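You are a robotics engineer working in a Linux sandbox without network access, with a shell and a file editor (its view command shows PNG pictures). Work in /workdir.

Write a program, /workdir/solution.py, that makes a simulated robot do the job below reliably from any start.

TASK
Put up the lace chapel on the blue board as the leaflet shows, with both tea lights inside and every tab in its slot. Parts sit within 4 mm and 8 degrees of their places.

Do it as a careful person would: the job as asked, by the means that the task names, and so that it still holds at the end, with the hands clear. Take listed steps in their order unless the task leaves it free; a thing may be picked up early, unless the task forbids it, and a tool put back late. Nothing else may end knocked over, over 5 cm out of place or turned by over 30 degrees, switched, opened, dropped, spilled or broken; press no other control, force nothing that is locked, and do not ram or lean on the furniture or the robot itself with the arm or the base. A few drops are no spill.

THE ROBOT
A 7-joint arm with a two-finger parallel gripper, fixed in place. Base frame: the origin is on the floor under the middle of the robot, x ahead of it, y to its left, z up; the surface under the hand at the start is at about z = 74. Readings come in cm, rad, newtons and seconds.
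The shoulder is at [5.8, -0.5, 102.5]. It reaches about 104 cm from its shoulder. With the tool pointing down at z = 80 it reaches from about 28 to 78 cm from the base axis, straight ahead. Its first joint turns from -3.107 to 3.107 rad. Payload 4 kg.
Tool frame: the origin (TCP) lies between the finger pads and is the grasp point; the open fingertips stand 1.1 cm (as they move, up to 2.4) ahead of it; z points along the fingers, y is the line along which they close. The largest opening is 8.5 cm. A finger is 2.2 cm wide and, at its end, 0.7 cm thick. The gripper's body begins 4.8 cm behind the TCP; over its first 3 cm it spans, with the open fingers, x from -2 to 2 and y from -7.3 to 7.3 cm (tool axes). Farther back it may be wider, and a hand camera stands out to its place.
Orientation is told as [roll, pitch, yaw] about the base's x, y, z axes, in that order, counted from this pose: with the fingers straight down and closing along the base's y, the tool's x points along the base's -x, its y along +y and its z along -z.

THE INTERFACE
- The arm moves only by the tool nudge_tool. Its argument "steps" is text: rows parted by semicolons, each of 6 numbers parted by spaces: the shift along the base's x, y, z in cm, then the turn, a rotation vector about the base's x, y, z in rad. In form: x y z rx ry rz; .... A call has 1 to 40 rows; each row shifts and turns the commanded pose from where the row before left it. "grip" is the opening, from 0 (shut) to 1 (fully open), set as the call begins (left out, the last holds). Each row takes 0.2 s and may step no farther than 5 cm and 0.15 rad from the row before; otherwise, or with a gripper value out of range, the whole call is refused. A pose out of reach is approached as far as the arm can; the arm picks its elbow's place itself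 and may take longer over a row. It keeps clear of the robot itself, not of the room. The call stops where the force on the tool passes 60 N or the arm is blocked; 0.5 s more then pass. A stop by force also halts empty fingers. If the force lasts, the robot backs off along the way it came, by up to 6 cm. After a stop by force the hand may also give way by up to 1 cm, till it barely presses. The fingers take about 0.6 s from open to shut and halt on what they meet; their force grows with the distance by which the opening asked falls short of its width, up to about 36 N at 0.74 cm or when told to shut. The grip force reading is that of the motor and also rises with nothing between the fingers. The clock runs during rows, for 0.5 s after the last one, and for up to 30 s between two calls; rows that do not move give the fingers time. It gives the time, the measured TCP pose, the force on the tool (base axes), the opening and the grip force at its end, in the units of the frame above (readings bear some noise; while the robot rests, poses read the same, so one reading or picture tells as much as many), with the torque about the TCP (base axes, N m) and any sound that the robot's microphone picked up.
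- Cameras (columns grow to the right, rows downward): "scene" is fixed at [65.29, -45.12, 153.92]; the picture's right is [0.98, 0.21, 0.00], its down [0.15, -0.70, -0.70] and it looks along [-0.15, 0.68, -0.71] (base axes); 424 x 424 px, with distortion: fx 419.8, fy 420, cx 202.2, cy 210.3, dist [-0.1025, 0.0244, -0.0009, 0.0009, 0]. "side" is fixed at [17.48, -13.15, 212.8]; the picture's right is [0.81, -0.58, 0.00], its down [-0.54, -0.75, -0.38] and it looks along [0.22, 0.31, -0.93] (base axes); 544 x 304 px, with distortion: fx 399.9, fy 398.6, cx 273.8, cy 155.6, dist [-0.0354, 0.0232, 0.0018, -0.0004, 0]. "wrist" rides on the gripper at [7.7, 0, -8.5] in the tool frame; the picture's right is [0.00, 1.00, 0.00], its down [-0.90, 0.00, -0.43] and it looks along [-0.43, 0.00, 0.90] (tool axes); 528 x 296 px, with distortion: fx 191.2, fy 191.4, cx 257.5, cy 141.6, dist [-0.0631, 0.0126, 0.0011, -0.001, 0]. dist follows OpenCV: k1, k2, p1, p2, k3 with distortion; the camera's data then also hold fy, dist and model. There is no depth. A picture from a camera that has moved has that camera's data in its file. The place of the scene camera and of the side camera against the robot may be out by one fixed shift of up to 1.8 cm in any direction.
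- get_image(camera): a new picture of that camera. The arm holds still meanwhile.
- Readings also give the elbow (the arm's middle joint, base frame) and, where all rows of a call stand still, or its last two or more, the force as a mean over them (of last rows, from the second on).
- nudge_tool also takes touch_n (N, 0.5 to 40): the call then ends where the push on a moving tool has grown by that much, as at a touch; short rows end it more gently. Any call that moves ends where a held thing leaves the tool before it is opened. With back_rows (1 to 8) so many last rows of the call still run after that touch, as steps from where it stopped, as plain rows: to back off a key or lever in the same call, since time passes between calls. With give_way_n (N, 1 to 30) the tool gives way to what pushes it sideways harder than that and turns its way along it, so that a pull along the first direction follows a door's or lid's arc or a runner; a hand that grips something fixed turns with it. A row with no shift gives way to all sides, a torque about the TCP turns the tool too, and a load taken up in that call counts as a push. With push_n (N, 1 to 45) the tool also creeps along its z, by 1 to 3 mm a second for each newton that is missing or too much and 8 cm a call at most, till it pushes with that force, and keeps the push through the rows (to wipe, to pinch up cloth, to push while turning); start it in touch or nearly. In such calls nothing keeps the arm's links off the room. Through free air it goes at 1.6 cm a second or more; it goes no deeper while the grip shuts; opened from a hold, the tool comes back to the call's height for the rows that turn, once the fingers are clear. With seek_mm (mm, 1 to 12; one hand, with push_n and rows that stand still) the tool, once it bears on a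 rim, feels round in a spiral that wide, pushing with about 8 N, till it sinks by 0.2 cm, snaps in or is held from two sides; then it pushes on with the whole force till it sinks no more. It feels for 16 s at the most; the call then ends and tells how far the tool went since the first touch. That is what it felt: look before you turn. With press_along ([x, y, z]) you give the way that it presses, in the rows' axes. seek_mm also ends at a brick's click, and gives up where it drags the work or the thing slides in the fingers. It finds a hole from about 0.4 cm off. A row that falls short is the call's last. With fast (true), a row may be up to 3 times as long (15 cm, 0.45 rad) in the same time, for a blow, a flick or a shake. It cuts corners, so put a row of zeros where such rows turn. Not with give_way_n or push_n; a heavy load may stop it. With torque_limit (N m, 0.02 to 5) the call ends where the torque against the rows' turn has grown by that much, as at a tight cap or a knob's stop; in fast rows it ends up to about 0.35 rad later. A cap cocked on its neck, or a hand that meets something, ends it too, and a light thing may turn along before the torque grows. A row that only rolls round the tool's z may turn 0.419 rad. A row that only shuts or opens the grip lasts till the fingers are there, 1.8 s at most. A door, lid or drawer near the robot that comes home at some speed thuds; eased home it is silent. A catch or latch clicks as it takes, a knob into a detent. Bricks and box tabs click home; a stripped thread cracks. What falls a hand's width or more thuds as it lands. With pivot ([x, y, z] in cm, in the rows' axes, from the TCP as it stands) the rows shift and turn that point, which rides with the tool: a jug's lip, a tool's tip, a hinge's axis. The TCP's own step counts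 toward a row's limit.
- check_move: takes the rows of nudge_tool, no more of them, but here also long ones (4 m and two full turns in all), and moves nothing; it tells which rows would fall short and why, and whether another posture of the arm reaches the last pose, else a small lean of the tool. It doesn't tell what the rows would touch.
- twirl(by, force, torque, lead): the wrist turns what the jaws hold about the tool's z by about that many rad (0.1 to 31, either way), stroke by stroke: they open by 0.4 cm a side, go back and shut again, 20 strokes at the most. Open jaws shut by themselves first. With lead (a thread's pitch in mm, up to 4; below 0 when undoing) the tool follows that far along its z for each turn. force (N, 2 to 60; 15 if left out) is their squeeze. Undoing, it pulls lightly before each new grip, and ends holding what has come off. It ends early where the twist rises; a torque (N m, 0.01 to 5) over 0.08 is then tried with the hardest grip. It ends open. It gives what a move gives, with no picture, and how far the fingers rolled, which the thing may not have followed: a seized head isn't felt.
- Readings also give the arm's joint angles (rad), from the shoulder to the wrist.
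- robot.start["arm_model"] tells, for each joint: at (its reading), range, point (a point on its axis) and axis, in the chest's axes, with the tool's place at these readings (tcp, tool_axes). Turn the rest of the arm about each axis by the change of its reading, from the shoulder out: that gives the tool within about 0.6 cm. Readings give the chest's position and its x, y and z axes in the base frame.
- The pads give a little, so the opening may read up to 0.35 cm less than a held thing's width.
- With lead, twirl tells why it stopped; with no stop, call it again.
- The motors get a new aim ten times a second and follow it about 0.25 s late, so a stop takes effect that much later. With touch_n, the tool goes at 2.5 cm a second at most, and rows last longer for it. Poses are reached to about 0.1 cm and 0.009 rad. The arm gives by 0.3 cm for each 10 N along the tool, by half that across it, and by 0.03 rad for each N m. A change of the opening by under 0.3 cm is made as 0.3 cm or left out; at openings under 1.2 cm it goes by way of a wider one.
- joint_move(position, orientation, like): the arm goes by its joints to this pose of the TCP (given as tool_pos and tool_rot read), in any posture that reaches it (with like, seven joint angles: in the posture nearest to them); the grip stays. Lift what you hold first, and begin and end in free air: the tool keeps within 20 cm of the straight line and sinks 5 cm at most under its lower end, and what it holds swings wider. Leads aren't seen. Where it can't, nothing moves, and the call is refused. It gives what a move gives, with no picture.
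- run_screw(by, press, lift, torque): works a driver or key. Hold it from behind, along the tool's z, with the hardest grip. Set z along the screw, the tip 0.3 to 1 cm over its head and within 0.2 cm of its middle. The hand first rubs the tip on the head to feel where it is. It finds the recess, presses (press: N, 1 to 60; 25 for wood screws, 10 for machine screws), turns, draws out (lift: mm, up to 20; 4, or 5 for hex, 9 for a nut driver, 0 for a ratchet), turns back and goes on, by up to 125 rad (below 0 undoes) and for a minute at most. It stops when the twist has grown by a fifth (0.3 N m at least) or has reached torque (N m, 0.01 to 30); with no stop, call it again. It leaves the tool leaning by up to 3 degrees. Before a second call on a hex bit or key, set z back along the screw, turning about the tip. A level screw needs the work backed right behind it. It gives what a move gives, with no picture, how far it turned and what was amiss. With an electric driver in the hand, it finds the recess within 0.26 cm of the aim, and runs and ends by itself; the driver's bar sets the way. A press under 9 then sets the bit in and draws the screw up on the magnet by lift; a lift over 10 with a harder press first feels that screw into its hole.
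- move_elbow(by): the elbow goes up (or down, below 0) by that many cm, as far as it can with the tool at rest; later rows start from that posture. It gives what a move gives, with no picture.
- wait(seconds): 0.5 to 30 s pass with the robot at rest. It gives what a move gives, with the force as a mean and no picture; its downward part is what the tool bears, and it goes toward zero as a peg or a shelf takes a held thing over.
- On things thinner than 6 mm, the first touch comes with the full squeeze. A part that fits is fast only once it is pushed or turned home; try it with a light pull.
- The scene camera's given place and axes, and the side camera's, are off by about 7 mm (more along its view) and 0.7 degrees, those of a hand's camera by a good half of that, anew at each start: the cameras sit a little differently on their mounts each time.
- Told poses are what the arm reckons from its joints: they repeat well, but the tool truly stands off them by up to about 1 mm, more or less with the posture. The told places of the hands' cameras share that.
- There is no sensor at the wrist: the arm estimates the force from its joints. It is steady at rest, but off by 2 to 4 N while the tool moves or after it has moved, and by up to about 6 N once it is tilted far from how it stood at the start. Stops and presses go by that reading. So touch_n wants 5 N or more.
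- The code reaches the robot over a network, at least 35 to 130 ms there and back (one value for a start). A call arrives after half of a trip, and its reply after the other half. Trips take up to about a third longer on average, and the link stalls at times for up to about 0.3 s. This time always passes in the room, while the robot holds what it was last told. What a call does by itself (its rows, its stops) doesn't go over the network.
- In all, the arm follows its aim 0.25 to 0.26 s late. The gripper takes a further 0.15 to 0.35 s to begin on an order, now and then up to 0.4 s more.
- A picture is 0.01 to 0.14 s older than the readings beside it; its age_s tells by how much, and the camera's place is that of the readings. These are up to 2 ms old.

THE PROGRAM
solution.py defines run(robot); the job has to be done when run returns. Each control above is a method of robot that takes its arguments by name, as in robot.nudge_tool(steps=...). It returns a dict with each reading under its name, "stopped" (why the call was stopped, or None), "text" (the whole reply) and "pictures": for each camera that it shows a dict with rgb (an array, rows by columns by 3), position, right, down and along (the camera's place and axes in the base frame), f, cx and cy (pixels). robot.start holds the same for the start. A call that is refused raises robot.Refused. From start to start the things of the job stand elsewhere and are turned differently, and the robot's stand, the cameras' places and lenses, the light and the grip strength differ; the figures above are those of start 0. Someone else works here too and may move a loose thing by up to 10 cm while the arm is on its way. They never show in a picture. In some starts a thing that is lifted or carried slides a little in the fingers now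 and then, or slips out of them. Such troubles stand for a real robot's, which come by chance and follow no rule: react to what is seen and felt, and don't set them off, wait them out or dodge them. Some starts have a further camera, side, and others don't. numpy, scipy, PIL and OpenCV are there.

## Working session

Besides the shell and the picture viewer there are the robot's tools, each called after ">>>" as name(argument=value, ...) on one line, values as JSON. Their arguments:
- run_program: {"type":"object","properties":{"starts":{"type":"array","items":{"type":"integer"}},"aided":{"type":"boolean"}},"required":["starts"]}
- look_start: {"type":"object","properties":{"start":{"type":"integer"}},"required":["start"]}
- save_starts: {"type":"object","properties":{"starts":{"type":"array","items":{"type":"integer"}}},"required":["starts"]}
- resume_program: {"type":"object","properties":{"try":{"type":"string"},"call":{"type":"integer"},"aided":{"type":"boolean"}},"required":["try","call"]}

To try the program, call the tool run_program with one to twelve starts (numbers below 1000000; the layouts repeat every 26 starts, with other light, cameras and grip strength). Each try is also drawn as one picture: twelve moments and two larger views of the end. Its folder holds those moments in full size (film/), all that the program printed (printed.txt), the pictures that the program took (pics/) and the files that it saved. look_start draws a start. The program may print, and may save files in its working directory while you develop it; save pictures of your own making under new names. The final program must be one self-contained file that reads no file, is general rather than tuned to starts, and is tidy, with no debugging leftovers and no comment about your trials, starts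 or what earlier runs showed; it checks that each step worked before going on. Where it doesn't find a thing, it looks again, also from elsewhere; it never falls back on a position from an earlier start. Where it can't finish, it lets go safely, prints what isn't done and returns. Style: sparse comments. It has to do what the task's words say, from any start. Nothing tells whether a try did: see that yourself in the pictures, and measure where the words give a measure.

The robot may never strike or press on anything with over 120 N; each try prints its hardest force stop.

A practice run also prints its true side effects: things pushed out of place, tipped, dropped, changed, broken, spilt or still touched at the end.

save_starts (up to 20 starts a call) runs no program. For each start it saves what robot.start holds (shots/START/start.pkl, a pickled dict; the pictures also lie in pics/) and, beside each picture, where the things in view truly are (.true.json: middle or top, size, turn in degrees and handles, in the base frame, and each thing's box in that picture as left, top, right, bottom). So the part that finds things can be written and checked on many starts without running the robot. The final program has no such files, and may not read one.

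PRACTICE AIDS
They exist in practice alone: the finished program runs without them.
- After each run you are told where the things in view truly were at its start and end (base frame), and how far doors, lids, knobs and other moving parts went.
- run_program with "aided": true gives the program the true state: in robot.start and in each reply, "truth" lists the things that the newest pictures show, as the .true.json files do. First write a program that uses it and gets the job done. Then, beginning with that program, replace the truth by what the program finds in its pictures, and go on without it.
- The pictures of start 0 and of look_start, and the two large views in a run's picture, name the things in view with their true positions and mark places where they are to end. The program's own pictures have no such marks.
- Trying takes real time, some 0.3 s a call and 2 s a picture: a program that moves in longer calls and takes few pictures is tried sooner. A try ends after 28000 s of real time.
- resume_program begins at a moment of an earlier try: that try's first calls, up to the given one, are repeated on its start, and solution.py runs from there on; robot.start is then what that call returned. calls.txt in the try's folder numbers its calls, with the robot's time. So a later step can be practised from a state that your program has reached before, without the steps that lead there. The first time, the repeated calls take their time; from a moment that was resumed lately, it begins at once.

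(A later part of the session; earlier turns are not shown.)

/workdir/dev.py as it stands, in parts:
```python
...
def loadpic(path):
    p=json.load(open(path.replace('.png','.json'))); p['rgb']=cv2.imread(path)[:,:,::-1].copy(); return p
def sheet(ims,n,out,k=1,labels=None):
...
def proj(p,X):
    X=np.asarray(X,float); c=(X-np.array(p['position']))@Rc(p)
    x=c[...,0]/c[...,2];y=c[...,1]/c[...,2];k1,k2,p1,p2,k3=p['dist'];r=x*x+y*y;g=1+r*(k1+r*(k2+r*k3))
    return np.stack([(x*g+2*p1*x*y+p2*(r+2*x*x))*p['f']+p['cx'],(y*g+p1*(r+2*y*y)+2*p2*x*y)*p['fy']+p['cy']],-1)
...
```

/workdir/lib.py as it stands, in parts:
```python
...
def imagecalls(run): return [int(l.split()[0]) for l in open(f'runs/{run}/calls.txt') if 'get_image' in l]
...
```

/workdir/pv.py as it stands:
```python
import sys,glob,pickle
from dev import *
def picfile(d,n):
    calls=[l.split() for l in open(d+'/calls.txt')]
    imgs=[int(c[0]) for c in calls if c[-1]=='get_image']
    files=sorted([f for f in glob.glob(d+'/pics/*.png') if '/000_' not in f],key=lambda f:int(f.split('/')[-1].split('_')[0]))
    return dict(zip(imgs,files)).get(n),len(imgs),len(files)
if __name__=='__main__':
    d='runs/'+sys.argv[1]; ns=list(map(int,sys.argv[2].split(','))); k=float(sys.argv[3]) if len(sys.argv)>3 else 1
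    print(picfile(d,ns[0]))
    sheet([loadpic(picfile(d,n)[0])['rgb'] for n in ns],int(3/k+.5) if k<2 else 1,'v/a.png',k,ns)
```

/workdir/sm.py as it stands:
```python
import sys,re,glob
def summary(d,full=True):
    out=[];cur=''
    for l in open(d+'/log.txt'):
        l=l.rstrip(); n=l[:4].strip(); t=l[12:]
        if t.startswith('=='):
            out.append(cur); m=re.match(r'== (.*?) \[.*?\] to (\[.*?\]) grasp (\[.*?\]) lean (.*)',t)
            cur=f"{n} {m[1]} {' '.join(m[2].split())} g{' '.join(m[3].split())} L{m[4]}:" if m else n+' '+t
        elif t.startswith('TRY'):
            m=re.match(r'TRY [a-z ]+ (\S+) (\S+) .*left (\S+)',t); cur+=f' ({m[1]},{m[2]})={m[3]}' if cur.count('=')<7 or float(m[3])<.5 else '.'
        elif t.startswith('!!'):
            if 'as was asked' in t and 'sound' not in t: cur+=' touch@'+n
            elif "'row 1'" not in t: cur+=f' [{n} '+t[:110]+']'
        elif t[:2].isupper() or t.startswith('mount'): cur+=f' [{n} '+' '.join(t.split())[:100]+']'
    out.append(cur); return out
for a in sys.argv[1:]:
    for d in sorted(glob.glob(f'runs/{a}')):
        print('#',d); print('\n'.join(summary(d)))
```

>>> run_program(starts=[2,3,4,7])

```text
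start 2: the program ran to its end; ended at 1000 s after 768 calls; force stops 0; side effects: none; picture: runs/014_start2/film.png
truly, at the start (base frame, cm): blue slotted board middle [61.3, 10.5, 75.1], turned -123.0 degrees; lace fence middle [30.3, 21.8, 76.8], turned -45.0 degrees; lace fence middle [33.0, 24.5, 76.8], turned -45.0 degrees; lace fence middle [35.7, 27.2, 76.8], turned -45.0 degrees; lace fence middle [38.4, 29.9, 76.8], turned -45.0 degrees; tall lace wall middle [41.2, 32.7, 81.1], turned -45.0 degrees; tall lace wall middle [43.9, 35.4, 81.1], turned -45.0 degrees; tall lace wall middle [46.5, 38.1, 81.1], turned -45.0 degrees; tall lace wall middle [49.2, 40.7, 81.1], turned -45.0 degrees; lace fir middle [65.6, -16.3, 79.2], turned -50.0 degrees; lace fir middle [68.5, -13.8, 79.2], turned -50.0 degrees; lace fir middle [71.4, -11.4, 79.2], turned -50.0 degrees; long lace wall middle [74.3, -8.9, 77.9], turned -50.0 degrees; long lace wall middle [77.2, -6.5, 77.9], turned -50.0 degrees; lace gable middle [80.1, -4.0, 79.9], turned -50.0 degrees; lace gable middle [83.0, -1.6, 79.9], turned -50.0 degrees
truly, at the end (base frame, cm): blue slotted board middle [61.2, 10.4, 75.1], turned -123.0 degrees; lace fence middle [62.5, 23.9, 76.8], turned 57.0 degrees; lace fence middle [59.0, 18.5, 76.8], turned -123.0 degrees; lace fence middle [53.0, 9.1, 76.8], turned 57.0 degrees; lace fence middle [49.5, 3.7, 76.8], turned 57.0 degrees; tall lace wall middle [69.6, 13.2, 81.1], turned 57.0 degrees; tall lace wall middle [68.8, 16.8, 81.1], turned -33.0 degrees; tall lace wall middle [65.9, 12.4, 81.1], turned -33.0 degrees; tall lace wall middle [65.0, 16.0, 81.1], turned 57.0 degrees; lace fir middle [58.6, -3.8, 79.2], turned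 57.0 degrees; lace fir middle [77.4, 15.9, 75.3], turned 58.0 degrees; lace fir middle [53.5, -0.6, 79.2], turned 57.0 degrees; long lace wall middle [64.5, 3.7, 77.9], turned 57.0 degrees; long lace wall middle [58.4, 7.6, 77.9], turned 57.0 degrees; lace gable middle [58.5, 1.1, 79.9], turned -33.0 degrees; lace gable middle [64.4, 10.3, 79.9], turned -33.0 degrees

start 3: the program ran to its end; ended at 849 s after 616 calls; force stops 0; side effects: none; picture: runs/014_start3/film.png
truly, at the start (base frame, cm): blue slotted board middle [49.2, 28.7, 75.1], turned -65.0 degrees; lace fence middle [24.2, 39.3, 76.8], turned -45.0 degrees; lace fence middle [26.9, 42.0, 76.8], turned -45.0 degrees; lace fence middle [29.6, 44.7, 76.8], turned -45.0 degrees; lace fence middle [32.3, 47.4, 76.8], turned -45.0 degrees; tall lace wall middle [35.1, 50.1, 81.1], turned -45.0 degrees; tall lace wall middle [37.8, 52.8, 81.1], turned -45.0 degrees; tall lace wall middle [40.5, 55.5, 81.1], turned -45.0 degrees; tall lace wall middle [43.2, 58.2, 81.1], turned -45.0 degrees; lace fir middle [61.8, 4.4, 79.2], turned -48.0 degrees; lace fir middle [64.6, 7.0, 79.2], turned -48.0 degrees; lace fir middle [67.4, 9.6, 79.2], turned -48.0 degrees; long lace wall middle [70.2, 12.1, 77.9], turned -48.0 degrees; long lace wall middle [73.0, 14.7, 77.9], turned -48.0 degrees; lace gable middle [75.9, 17.2, 79.9], turned -48.0 degrees; lace gable middle [78.7, 19.8, 79.9], turned -48.0 degrees
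truly, at the end (base frame, cm): blue slotted board middle [49.2, 28.7, 75.1], turned -65.0 degrees; lace fence middle [48.5, 15.2, 76.8], turned 114.0 degrees; lace fence middle [45.9, 21.0, 76.8], turned -65.0 degrees; lace fence middle [38.5, 37.0, 76.8], turned -65.0 degrees; lace fence middle [41.2, 31.2, 76.8], turned -65.0 degrees; tall lace wall middle [35.3, 52.3, 75.9], turned 46.0 degrees; tall lace wall middle [50.0, 33.7, 81.1], turned -155.0 degrees; tall lace wall middle [51.3, 37.2, 81.1], turned -65.0 degrees; tall lace wall middle [47.8, 38.4, 81.1], turned -155.0 degrees; lace fir middle [59.7, 18.8, 79.2], turned -65.0 degrees; lace fir middle [47.6, 42.8, 79.2], turned 115.0 degrees; lace fir middle [54.3, 16.3, 79.2], turned -65.0 degrees; long lace wall middle [50.0, 24.8, 77.9], turned 115.0 degrees; long lace wall middle [56.6, 27.8, 77.9], turned 115.0 degrees; lace gable middle [55.7, 21.3, 79.9], turned 25.0 degrees; lace gable middle [51.0, 31.3, 79.9], turned 25.0 degrees

start 4: the program ran to its end; ended at 820 s after 635 calls; force stops 0; side effects: none; picture: runs/014_start4/film.png
truly, at the start (base frame, cm): blue slotted board middle [49.7, -22.7, 75.1], turned 177.0 degrees; lace fence middle [32.1, -5.9, 76.8], turned -83.0 degrees; lace fence middle [35.9, -5.5, 76.8], turned -83.0 degrees; lace fence middle [39.7, -5.0, 76.8], turned -83.0 degrees; lace fence middle [43.4, -4.5, 76.8], turned -83.0 degrees; tall lace wall middle [47.3, -4.0, 81.1], turned -83.0 degrees; tall lace wall middle [51.1, -3.5, 81.1], turned -83.0 degrees; tall lace wall middle [54.9, -3.1, 81.1], turned -83.0 degrees; tall lace wall middle [58.6, -2.6, 81.1], turned -83.0 degrees; lace fir middle [35.6, -58.9, 79.2], turned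 -70.0 degrees; lace fir middle [39.2, -57.6, 79.2], turned -70.0 degrees; lace fir middle [42.7, -56.3, 79.2], turned -70.0 degrees; long lace wall middle [46.3, -55.0, 77.9], turned -70.0 degrees; long lace wall middle [49.9, -53.6, 77.9], turned -70.0 degrees; lace gable middle [53.4, -52.3, 79.9], turned -70.0 degrees; lace gable middle [57.0, -51.0, 79.9], turned -70.0 degrees
truly, at the end (base frame, cm): blue slotted board middle [49.7, -22.7, 75.1], turned 177.0 degrees; lace fence middle [62.0, -17.2, 76.8], turned -3.0 degrees; lace fence middle [44.4, -16.2, 76.8], turned -3.0 degrees; lace fence middle [38.1, -15.8, 76.8], turned -4.0 degrees; lace fence middle [55.7, -16.9, 76.8], turned -3.0 degrees; tall lace wall middle [53.7, -25.8, 81.1], turned -93.0 degrees; tall lace wall middle [59.0, -26.2, 81.2], turned -93.0 degrees; tall lace wall middle [56.1, -28.7, 81.1], turned -4.0 degrees; tall lace wall middle [56.6, -23.3, 81.1], turned -3.0 degrees; lace fir middle [62.8, -28.0, 79.2], turned -3.0 degrees; lace fir middle [36.0, -27.4, 79.2], turned -3.0 degrees; lace fir middle [36.3, -21.4, 79.2], turned -3.0 degrees; long lace wall middle [45.9, -21.7, 77.9], turned -3.0 degrees; long lace wall middle [45.4, -28.9, 77.9], turned -3.0 degrees; lace gable middle [40.1, -25.0, 79.9], turned -93.0 degrees; lace gable middle [51.1, -25.7, 79.9], turned -94.0 degrees

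start 7: the program ran to its end; ended at 896 s after 711 calls; force stops 0; side effects: none; picture: runs/014_start7/film.png
truly, at the start (base frame, cm): blue slotted board middle [45.7, 26.4, 75.1], turned -40.0 degrees; lace fence middle [18.8, 32.9, 76.8], turned -45.0 degrees; lace fence middle [21.4, 35.6, 76.8], turned -45.0 degrees; lace fence middle [24.1, 38.3, 76.8], turned -45.0 degrees; lace fence middle [26.8, 41.0, 76.8], turned -45.0 degrees; tall lace wall middle [29.5, 43.8, 81.1], turned -45.0 degrees; tall lace wall middle [32.2, 46.5, 81.1], turned -45.0 degrees; tall lace wall middle [34.9, 49.2, 81.1], turned -45.0 degrees; tall lace wall middle [37.5, 51.9, 81.1], turned -45.0 degrees; lace fir middle [58.0, 2.8, 79.2], turned -53.0 degrees; lace fir middle [61.1, 5.1, 79.2], turned -53.0 degrees; lace fir middle [64.1, 7.4, 79.2], turned -53.0 degrees; long lace wall middle [67.2, 9.6, 77.9], turned -53.0 degrees; long lace wall middle [70.2, 11.9, 77.9], turned -53.0 degrees; lace gable middle [73.3, 14.2, 79.9], turned -53.0 degrees; lace gable middle [76.3, 16.4, 79.9], turned -53.0 degrees
truly, at the end (base frame, cm): blue slotted board middle [45.7, 26.3, 75.1], turned -40.0 degrees; lace fence middle [32.5, 29.2, 76.8], turned -40.0 degrees; lace fence middle [37.5, 25.1, 76.8], turned 140.0 degrees; lace fence middle [46.0, 18.0, 76.8], turned 140.0 degrees; lace fence middle [51.0, 13.9, 76.8], turned 140.0 degrees; tall lace wall middle [44.0, 34.9, 81.1], turned 141.0 degrees; tall lace wall middle [40.5, 30.7, 81.1], turned 140.0 degrees; tall lace wall middle [44.3, 31.1, 81.1], turned -130.0 degrees; tall lace wall middle [40.1, 34.5, 81.1], turned -130.0 degrees; lace fir middle [38.3, 38.3, 79.2], turned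 140.0 degrees; lace fir middle [59.5, 22.0, 79.2], turned -40.0 degrees; lace fir middle [55.7, 17.4, 79.2], turned -40.0 degrees; long lace wall middle [52.8, 28.8, 77.9], turned -40.0 degrees; long lace wall middle [48.2, 23.2, 77.9], turned -40.0 degrees; lace gable middle [54.7, 22.5, 79.9], turned 50.0 degrees; lace gable middle [46.2, 29.5, 79.9], turned 50.0 degrees
```

```bash
cd /workdir; python3 sm.py '014*'
```

```text
# runs/014_start2
 [32 mount [ 0.3056 0.0817 0.3186 -0.0028 0.0003 0.0005] [ 61.29 10.51 -122.84] error 0.009 8]
32 tea light [3.9 2.8 0. ] g[-0.3 0.1 3. ] L15: [52 SET tea light left 0.01] [56 CHECK True [ 0.05 -0.05 -0. ]]
56 tea light [-6.8 2.8 0. ] g[-0.8 0. 3. ] L37: [76 SET tea light left 0.02] [80 CHECK False [0. 0. 0.]]
80 gable [-1.6 2.8 90. ] g[1.4 0. 8.8] L23: (0,0)=0.05
115 long wall [3.9 6.4 0. ] g[3. 0. 5.8] L0: (0,0)=0.08
147 gable [ 9.4 2.8 -90. ] g[0.3 0. 8.9] L15: (0,0)=0.02
179 long wall [ 3.9 -0.8 180. ] g[0.1 0. 6.5] L8: (0,0)=0.05
211 tall wall [-6.8 5.6 0. ] g[-0. 0. 12.2] L0: [220 !! {'stopped': 'stopped in row 6: the held thing left the tool; the commanded pose is now the measured one'}] [220 TROUBLE the part left the tool [ 48.09 37.14 -39.68] 97.15]
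222 tall wall [-6.8 5.6 0. ] g[-0. 0. 12.2] L0: (0,0)=0.04
254 tall wall [ -4. 2.8 -90. ] g[-0. 0. 13.6] L0: (0,0)=0.02
286 tall wall [-9.6 2.8 90. ] g[-0. 0. 11.5] L0: [299 SLID 0.54] (0,0)=0.05
314 tall wall [ -6.8 0. 180. ] g[-0. 0. 11.5] L0: (0,0)=0.03
346 roof [3.9 2.8 0. ] g[ 0. -0. 7.5] L0: [367 SET roof left -0.11] [371 CHECK True [ 0.11 0.04 -0.12]]
371 spire [-6.8 2.8 0. ] g[-0.2 0.1 9.4] L8: [398 SET spire left -1.53] [402 CHECK True [ 0.03 -0.08 0.06]]
402 fence [-12. -6.2 180. ] g[-0.3 0. 4.3] L15: (0,0)=0.06
434 fence [ -5.6 -6.2 180. ] g[-2. 0. 4.3] L23: (0,0)=0.04
467 fence [ 5.6 -6.2 180. ] g[-0. 0. 4.1] L0: [480 SLID 0.43] (0,0)=0.05
495 fence [ 12. -6.2 180. ] g[-0. 0. 4.1] L0: (0,0)=0.07
526 fir [-13.4 4.5 0. ] g[-0. 0. 9.8] L0: touch@538 [543 SLID 0.81] (0,0)=0.53 (0,0.08)=0.54 (0,-0.08)=0.45 (0.08,0)=0.45 (-0.08,0)=0.51 (0,0)=0.56 (0.08,0.08)=0.49 (0.08,-0.08)=0.44. (-0.08,-0.08)=0.46. (0,-0.16)=0.39 (0.16,0)=0.41 (-0.16,0)=0.40 [692 TROUBLE the fir does not go into its slot [73. 18.73 56.7 ] 87.03]
694 fir [-13.4 4.5 0. ] g[-0. 0. 9.8] L0: [702 TROUBLE the fingers did not get the fir [ 68.32 -14. -50. ] 84.44]
703 fir [13.4 5.5 0. ] g[-0. 0. 8.4] L0: (0,0)=0.04
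735 fir [ 13.4 -0.5 180. ] g[-0. 0. 8.4] L0: (0,0)=0.05
# runs/014_start3
 [32 mount [-0.206 -0.245 0.1432 0.0014 0.007 -0.0027] [ 49.2 28.76 -65.31] error 0.008 8]
32 tea light [-6.8 2.8 0. ] g[ 0. -0. 2.8] L0: [53 SET tea light left 0.00] [57 CHECK True [-0.03 0.01 0. ]]
57 tea light [3.9 2.8 0. ] g[-0.2 0. 3. ] L8: [76 SET tea light left -0.02] [80 CHECK True [-0.02 0.01 -0. ]]
80 long wall [ 3.9 -0.8 180. ] g[-3. 0. 5.8] L0: (0,0)=0.06
112 gable [-1.6 2.8 90. ] g[1.4 0. 8.8] L23: (0,0)=0.05
145 gable [ 9.4 2.8 -90. ] g[0.3 0. 8.9] L15: (0,0)=0.06
176 long wall [3.9 6.4 0. ] g[-0. 0. 6.5] L0: (0,0)=0.06
207 tall wall [ -4. 2.8 -90. ] g[ 0. -0. 13.6] L0: [216 !! {'stopped': 'stopped in row 9: the held thing left the tool; the commanded pose is now the measured one'}] [216 TROUBLE the part left the tool [ 35.59 49.71 131.41] 106.47]
218 tall wall [-6.8 5.6 0. ] g[ 0. -0. 12.2] L0: (0,0)=0.05
250 tall wall [ -4. 2.8 -90. ] g[ 0. -0. 13.6] L0: [263 SLID 0.50] (0,0)=0.07
278 tall wall [-9.6 2.8 90. ] g[ 0. -0. 11.5] L0: (0,0)=0.05
309 tall wall [ -6.8 0. 180. ] g[ 0. -0. 11.5] L0: [318 TROUBLE the fingers did not get the tall wall [ 34.95 50.12 135.02] 86.08]
319 roof [3.9 2.8 0. ] g[ 0. -0. 7.5] L0: [328 !! {'stopped': 'stopped in row 5: the held thing left the tool; the commanded pose is now the measured one'}] [328 TROUBLE the part left the tool [28.21 61.35 47.88] 83.94]
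330 roof [3.9 2.8 0. ] g[ 0. -0. 7.5] L0: [348 SET roof left 0.39] [352 CHECK True [0.13 0.05 0.29]]
352 spire [-6.8 2.8 0. ] g[0. 0. 9.3] L0: [379 SET spire left -1.46] [383 CHECK True [0.41 0.38 0.68]]
383 fence [ 12. -6.2 180. ] g[ 0.1 -0. 4.2] L8: (0,0)=0.06
417 fence [ 5.6 -6.2 180. ] g[ 0. -0. 4.1] L0: (0,0)=0.10
449 fence [ -5.6 -6.2 180. ] g[2.4 0. 4.1] L45: (0,0)=0.04
483 fence [-12. -6.2 180. ] g[ 0. -0. 4.1] L0: (0,0)=0.04
516 fir [-13.4 4.5 0. ] g[-0.1 0. 8.4] L8: (0,0)=0.03
550 fir [13.4 5.5 0. ] g[-0. 0. 7.7] L0: (0,0)=0.09
583 fir [ 13.4 -0.5 180. ] g[-0. 0. 7.7] L0: (0,0)=0.06
# runs/014_start4
 [29 ELSEWHERE] [31 ELSEWHERE] [33 ELSEWHERE] [37 mount [ 0.1647 0.3826 0.7817 0.0004 -0.0015 -0.0014] [ 49.75 -22.66 176.82] error 0.011 8]
37 tea light [3.9 2.8 0. ] g[ 0. -0. 2.8] L0: [57 SET tea light left -0.01] [61 CHECK True [ 0.03 0.02 -0. ]]
61 tea light [-6.8 2.8 0. ] g[-0.1 0.3 3. ] L15: [80 SET tea light left -0.01] [84 CHECK True [ 0.07 -0.03 0. ]]
84 long wall [ 3.9 -0.8 180. ] g[3. 0. 5.8] L0: (0,0)=0.04
117 gable [-1.6 2.8 90. ] g[1.1 0. 8.9] L8: (0,0)=0.08
149 gable [ 9.4 2.8 -90. ] g[0.1 0. 8.9] L8: (0,0)=0.04
181 long wall [3.9 6.4 0. ] g[-0. 0. 6.5] L0: (0,0)=0.04
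213 tall wall [-6.8 5.6 0. ] g[-0. 0. 12.2] L0: (0,0)=0.06
244 tall wall [ -4. 2.8 -90. ] g[-0. 0. 13.6] L0: (0,0)=0.05
275 tall wall [-9.6 2.8 90. ] g[-0. 0. 11.5] L0: (0,0)=1.01 (0,0.08)=1.19 (0,-0.08)=0.05
320 tall wall [ -6.8 0. 180. ] g[-0. 0. 11.5] L0: (0,0)=0.06
351 roof [3.9 2.8 0. ] g[ 0. -0. 7.5] L0: [371 SET roof left -0.09] [375 CHECK True [ 0.12 0.09 -0.08]]
375 spire [-6.8 2.8 0. ] g[ 0. -0. 9.3] L0: [402 SET spire left -1.50] [406 CHECK True [-0.1 0.1 0.11]]
406 fence [-12. -6.2 180. ] g[-0.8 0. 4.1] L0: (0,0)=0.05
438 fence [ 5.6 -6.2 180. ] g[-0. 0. 4.1] L0: (0,0)=0.03
470 fence [ 12. -6.2 180. ] g[-0. 0. 4.1] L0: (0,0)=0.05
501 fence [ -5.6 -6.2 180. ] g[1.9 0. 4.3] L15: (0,0)=0.05
532 fir [13.4 5.5 0. ] g[-0. 0. 8.4] L0: (0,0)=0.03
564 fir [-13.4 4.5 0. ] g[-0.1 0. 7.7] L8: (0,0)=0.04
596 fir [ 13.4 -0.5 180. ] g[-0. 0. 7.7] L0: (0,0)=1.20 (0,0.08)=0.05
# runs/014_start7
 [32 mount [-0.0209 0.2094 -0.1151 0.0013 0.0012 -0.0047] [ 45.74 26.32 -39.61] error 0.010 8]
32 tea light [-6.8 2.8 0. ] g[ 0. -0. 2.8] L0: [53 SET tea light left 0.02] [57 CHECK True [ 0.02 -0.04 -0. ]]
57 tea light [3.9 2.8 0. ] g[-0.2 0. 3. ] L8: [76 SET tea light left -0.01] [80 CHECK True [-0.06 -0.04 -0. ]]
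80 long wall [3.9 6.4 0. ] g[-3. 0. 5.8] L0: (0,0)=0.07
113 gable [-1.6 2.8 90. ] g[1.3 0. 8.9] L15: (0,0)=0.34 (0,0.08)=0.35 (0,-0.08)=1.51 (0.08,0)=1.33 (-0.08,0)=0.33 [175 SLID 0.28] (0,0)=0.06
190 gable [ 9.4 2.8 -90. ] g[0.1 0. 8.9] L8: (0,0)=0.06
222 long wall [ 3.9 -0.8 180. ] g[-0. 0. 6.5] L0: (0,0)=1.20 (0,0.08)=0.04
260 tall wall [ -6.8 0. 180. ] g[ 0. -0. 12.2] L0: (0,0)=0.05
291 tall wall [-6.8 5.6 0. ] g[ 0. -0. 11.5] L0: (0,0)=0.05
323 tall wall [ -4. 2.8 -90. ] g[ 0. -0. 13.6] L0: (0,0)=0.05
355 tall wall [-9.6 2.8 90. ] g[ 0. -0. 11.5] L0: (0,0)=0.04
387 roof [3.9 2.8 0. ] g[-0.5 0. 7.7] L23: [407 SET roof left -0.10] [411 CHECK True [-0.01 0.04 0.03]]
411 spire [-6.8 2.8 0. ] g[0. 0. 9.3] L0: [438 SET spire left -1.58] [442 CHECK False [0. 0. 0.]]
442 fence [-12. -6.2 180. ] g[ 0.3 -0. 4.3] L15: (0,0)=0.05
475 fence [ -5.6 -6.2 180. ] g[ 2. -0. 4.3] L23: (0,0)=0.01
507 fence [ 5.6 -6.2 180. ] g[ 0. -0. 4.1] L0: (0,0)=0.02
540 fence [ 12. -6.2 180. ] g[ 0. -0. 4.1] L0: (0,0)=1.05 (0,0.08)=1.03 (0,-0.08)=1.20 (0.08,0)=1.18 (-0.08,0)=1.16 (0,0)=0.03
612 fir [13.4 5.5 0. ] g[-0. 0. 8.4] L0: (0,0)=0.03
644 fir [-13.4 4.5 0. ] g[-0.3 0. 7.6] L15: (0,0)=0.08
676 fir [ 13.4 -0.5 180. ] g[-0. 0. 7.7] L0: (0,0)=0.04
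```

```bash
cd /workdir && ls runs/014_start2/film; awk '($1>=526 && $1<=550)' runs/014_start2/log.txt | cut -c1-150;  rm -f v/a.png; python3 - <<'E'
from lib import *
def near(run,n): return min(imagecalls(run),key=lambda m:abs(m-n))
L=[('014_start2',536),('014_start2',545),('014_start3',217),('014_start3',312),('014_start7',442),('014_start2',80)]
L=[(r,near(r,n)) for r,n in L]
sheet([loadpic(picfile('runs/'+r,n)[0])['rgb'] for r,n in L],3,'v/a.png',1,[n for r,n in L])
E
```

```text
00_0s.png
01_44s.png
02_89s.png
03_132s.png
04_185s.png
05_258s.png
06_319s.png
07_437s.png
08_602s.png
09_742s.png
10_868s.png
11_1000s.png
 526  735.2 plan cost 17.9
 526  735.2 == fir [ 68.35 -13.88 129.95] to [-13.4   4.5   0. ] grasp [-0.   0.   9.8] lean 0
 526  735.2 go over z 93.4 room 4.0 strain -4.8
 528  740.0 sight wide rack n 152 support 70.0 share 1.00 [74.19 -9.03 40.06] moved [-0.01 -0.03  0.1 ]
 530  741.4 sight wide rack n 132 support 64.0 share 1.00 [74.15 -9.07 40.03] moved [-0.06 -0.   -0.03]
 533  746.1 gripped 0.24 [-0.029  0.041 -0.034 -0.002  0.002 -0.   ] [ 0.02   0.01   0.02  -0.001 -0.002  0.   ] [1.3 0.6 0.2] q [-0.136, 0.962, 0.206
 534  747.8 go over z 110.0 room 3.1 strain -0.0
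 536  754.1 sight board n 98 support 28.0 share 1.00 [  61.2    10.45 -122.88] moved [-0.03 -0.04  0.11]
 538  761.0 !! {'stopped': "stopped in row 14: the force on the tool changed by as much as was asked; the commanded pose now lies on the row's line, a
 540  762.7    h 1.04 lag -0.06 push 0.2 err [-0.02  0.04]
 541  763.5    h 0.84 lag 0.01 push 1.5 err [0.01 0.  ]
 542  764.4    h 0.64 lag 0.19 push 3.5 err [-0.01 -0.03]
 543  765.2    h 0.44 lag 0.37 push 5.3 err [ 0.02 -0.05]
 543  765.2 SLID 0.81
 545  766.0 sight board n 35 support 11.0 share 1.00 [  61.2    10.45 -122.91] moved [-0.01  0.   -0.03]
 547  768.0    h 1.45 lag -0.07 push 0.5 err [0.05 0.07]
 548  768.9    h 1.25 lag 0.03 push -0.4 err [ 0.03 -0.06]
 549  769.8    h 1.05 lag -0.02 push 0.3 err [-0.03  0.06]
 550  770.6    h 0.85 lag -0.06 push 0.6 err [-0.03  0.03]
```

View /workdir/v/a.png

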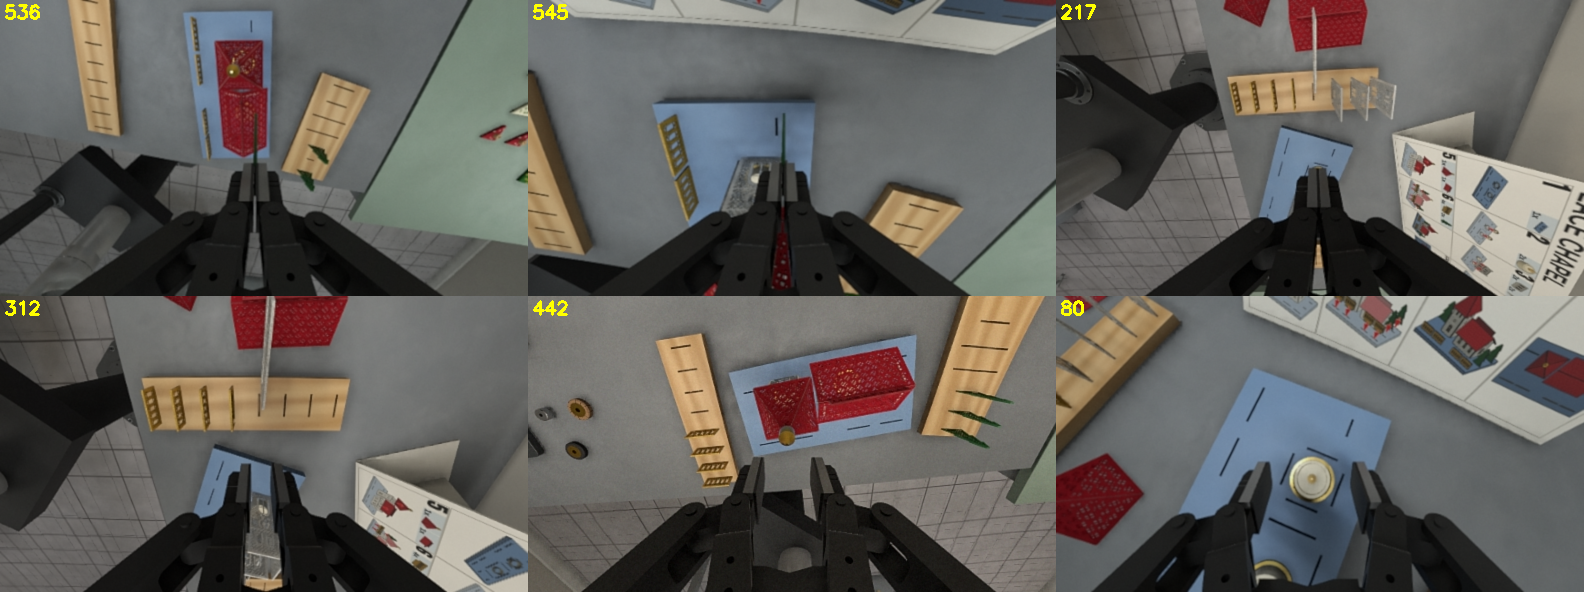

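```bash
cd /workdir && rm -f v/a.png; python3 - <<'E'
from lib import *
im=cv2.imread('runs/014_start2/film/10_868s.png')[:,:,::-1]; print(im.shape)
p=loadpic('runs/014_start2/pics/000_scene.png')
from dev import proj
c=proj(p,[70,17,92])*im.shape[0]/p['rgb'].shape[0]; c=c.astype(int); print(c)
sheet([im[max(0,c[1]-70):c[1]+70,c[0]-70:c[0]+70]],1,'v/a.png',5)
for n,name,k,o in pickle.load(open(f'runs/014_start2/calls.pkl','rb')):
    if 540<=n<=560 and name!='get_image': print(n,np.array(o['tool_pos']),o['force'],o['moment'])
E
cat body.py | head -40
```

```text
(400, 640, 3)
[236 163]
540 [72.95 18.76 86.57] [0.2, 0.3, 0.7] [0.09, 0.18, -0.08]
541 [72.98 18.72 86.44] [0.4, 0.3, 2.0] [0.0, 0.25, -0.02]
542 [72.98 18.7  86.42] [0.8, 0.4, 4.0] [-0.06, 0.3, -0.02]
543 [73.   18.71 86.4 ] [1.5, -0.2, 5.8] [-0.15, 0.37, 0.02]
544 [72.93 18.74 86.84] [1.0, 0.3, -1.2] [-0.06, 0.16, -0.19]
546 [72.17 19.23 86.84] [1.3, 0.5, -0.8] [0.04, 0.27, -0.08]
547 [72.28 19.27 86.58] [-0.1, 0.1, -0.3] [0.02, 0.03, 0.03]
548 [72.26 19.14 86.48] [-0.3, 0.3, -1.2] [0.0, -0.01, -0.04]
549 [72.2  19.26 86.23] [-0.2, -0.4, -0.5] [0.06, -0.11, 0.04]
550 [72.2  19.23 85.99] [-0.1, 0.3, -0.2] [-0.06, -0.09, 0.08]
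551 [72.23 19.13 85.86] [-0.2, 0.4, 0.2] [-0.01, 0.08, 0.08]
552 [72.21 19.22 85.77] [0.1, 0.2, 2.4] [-0.03, 0.07, 0.07]
553 [72.23 19.2  85.73] [0.4, 0.2, 4.4] [-0.13, 0.1, 0.07]
554 [72.25 19.24 86.67] [-0.3, -0.1, -1.0] [-0.02, 0.01, -0.22]
555 [72.23 19.22 86.89] [-0.1, 0.2, -1.1] [-0.08, 0.03, -0.27]
556 [72.33 19.19 86.62] [-1.1, 0.2, 0.4] [-0.09, -0.11, -0.02]
557 [72.33 19.15 86.42] [-0.7, 0.9, 0.3] [-0.15, 0.04, -0.06]
558 [72.25 19.13 86.21] [-0.1, -0.3, 0.0] [0.1, 0.09, 0.04]
559 [72.33 19.16 86.04] [0.5, -0.4, 0.3] [0.14, 0.18, 0.02]
560 [72.27 19.28 85.87] [0.5, -0.1, 0.0] [-0.04, 0.07, 0.0]
def run(robot):
    x=Y(robot); c=robot.start['pictures']['scene']
    q=x.p+[0,0,12]; jmove(x,q,azim(q)+np.pi); x.sync()
    al=np.array(c['along']); o=np.array(c['position'])+al*40
    rad=o-[6,0,102]; rad/=np.linalg.norm(rad)
    z=np.array(c['down'])*.8+rad; z-=al*(z@al); z/=np.linalg.norm(z)
    Rs=[]
    for k in range(4):
        xx=Rot.from_rotvec(z*k*np.pi/2).apply(al); Rs.append(Rot.from_matrix(np.c_[xx,np.cross(z,xx),z]).as_matrix())
    k0=int(np.argmax([np.trace(R.T@x.R) for R in Rs]))
    for k in (0,-1,0,1):
        x.to(o+z*10,Rs[(k0+k)%4],grip=.12); x.pic('scene'); print(x.p-o-z*10)
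        x.to(x.ap,grip=.6,still=2); x.pic('scene')
    x.to([45,0,115],down(np.pi))
    x.send([[4,0,0,0,0,0]]*12); print(x.last['text'],x.last['stopped'],x.last.keys())
    x.send([[-4,0,0,0,0,0]]*1); print(x.p)
    x.save()
```

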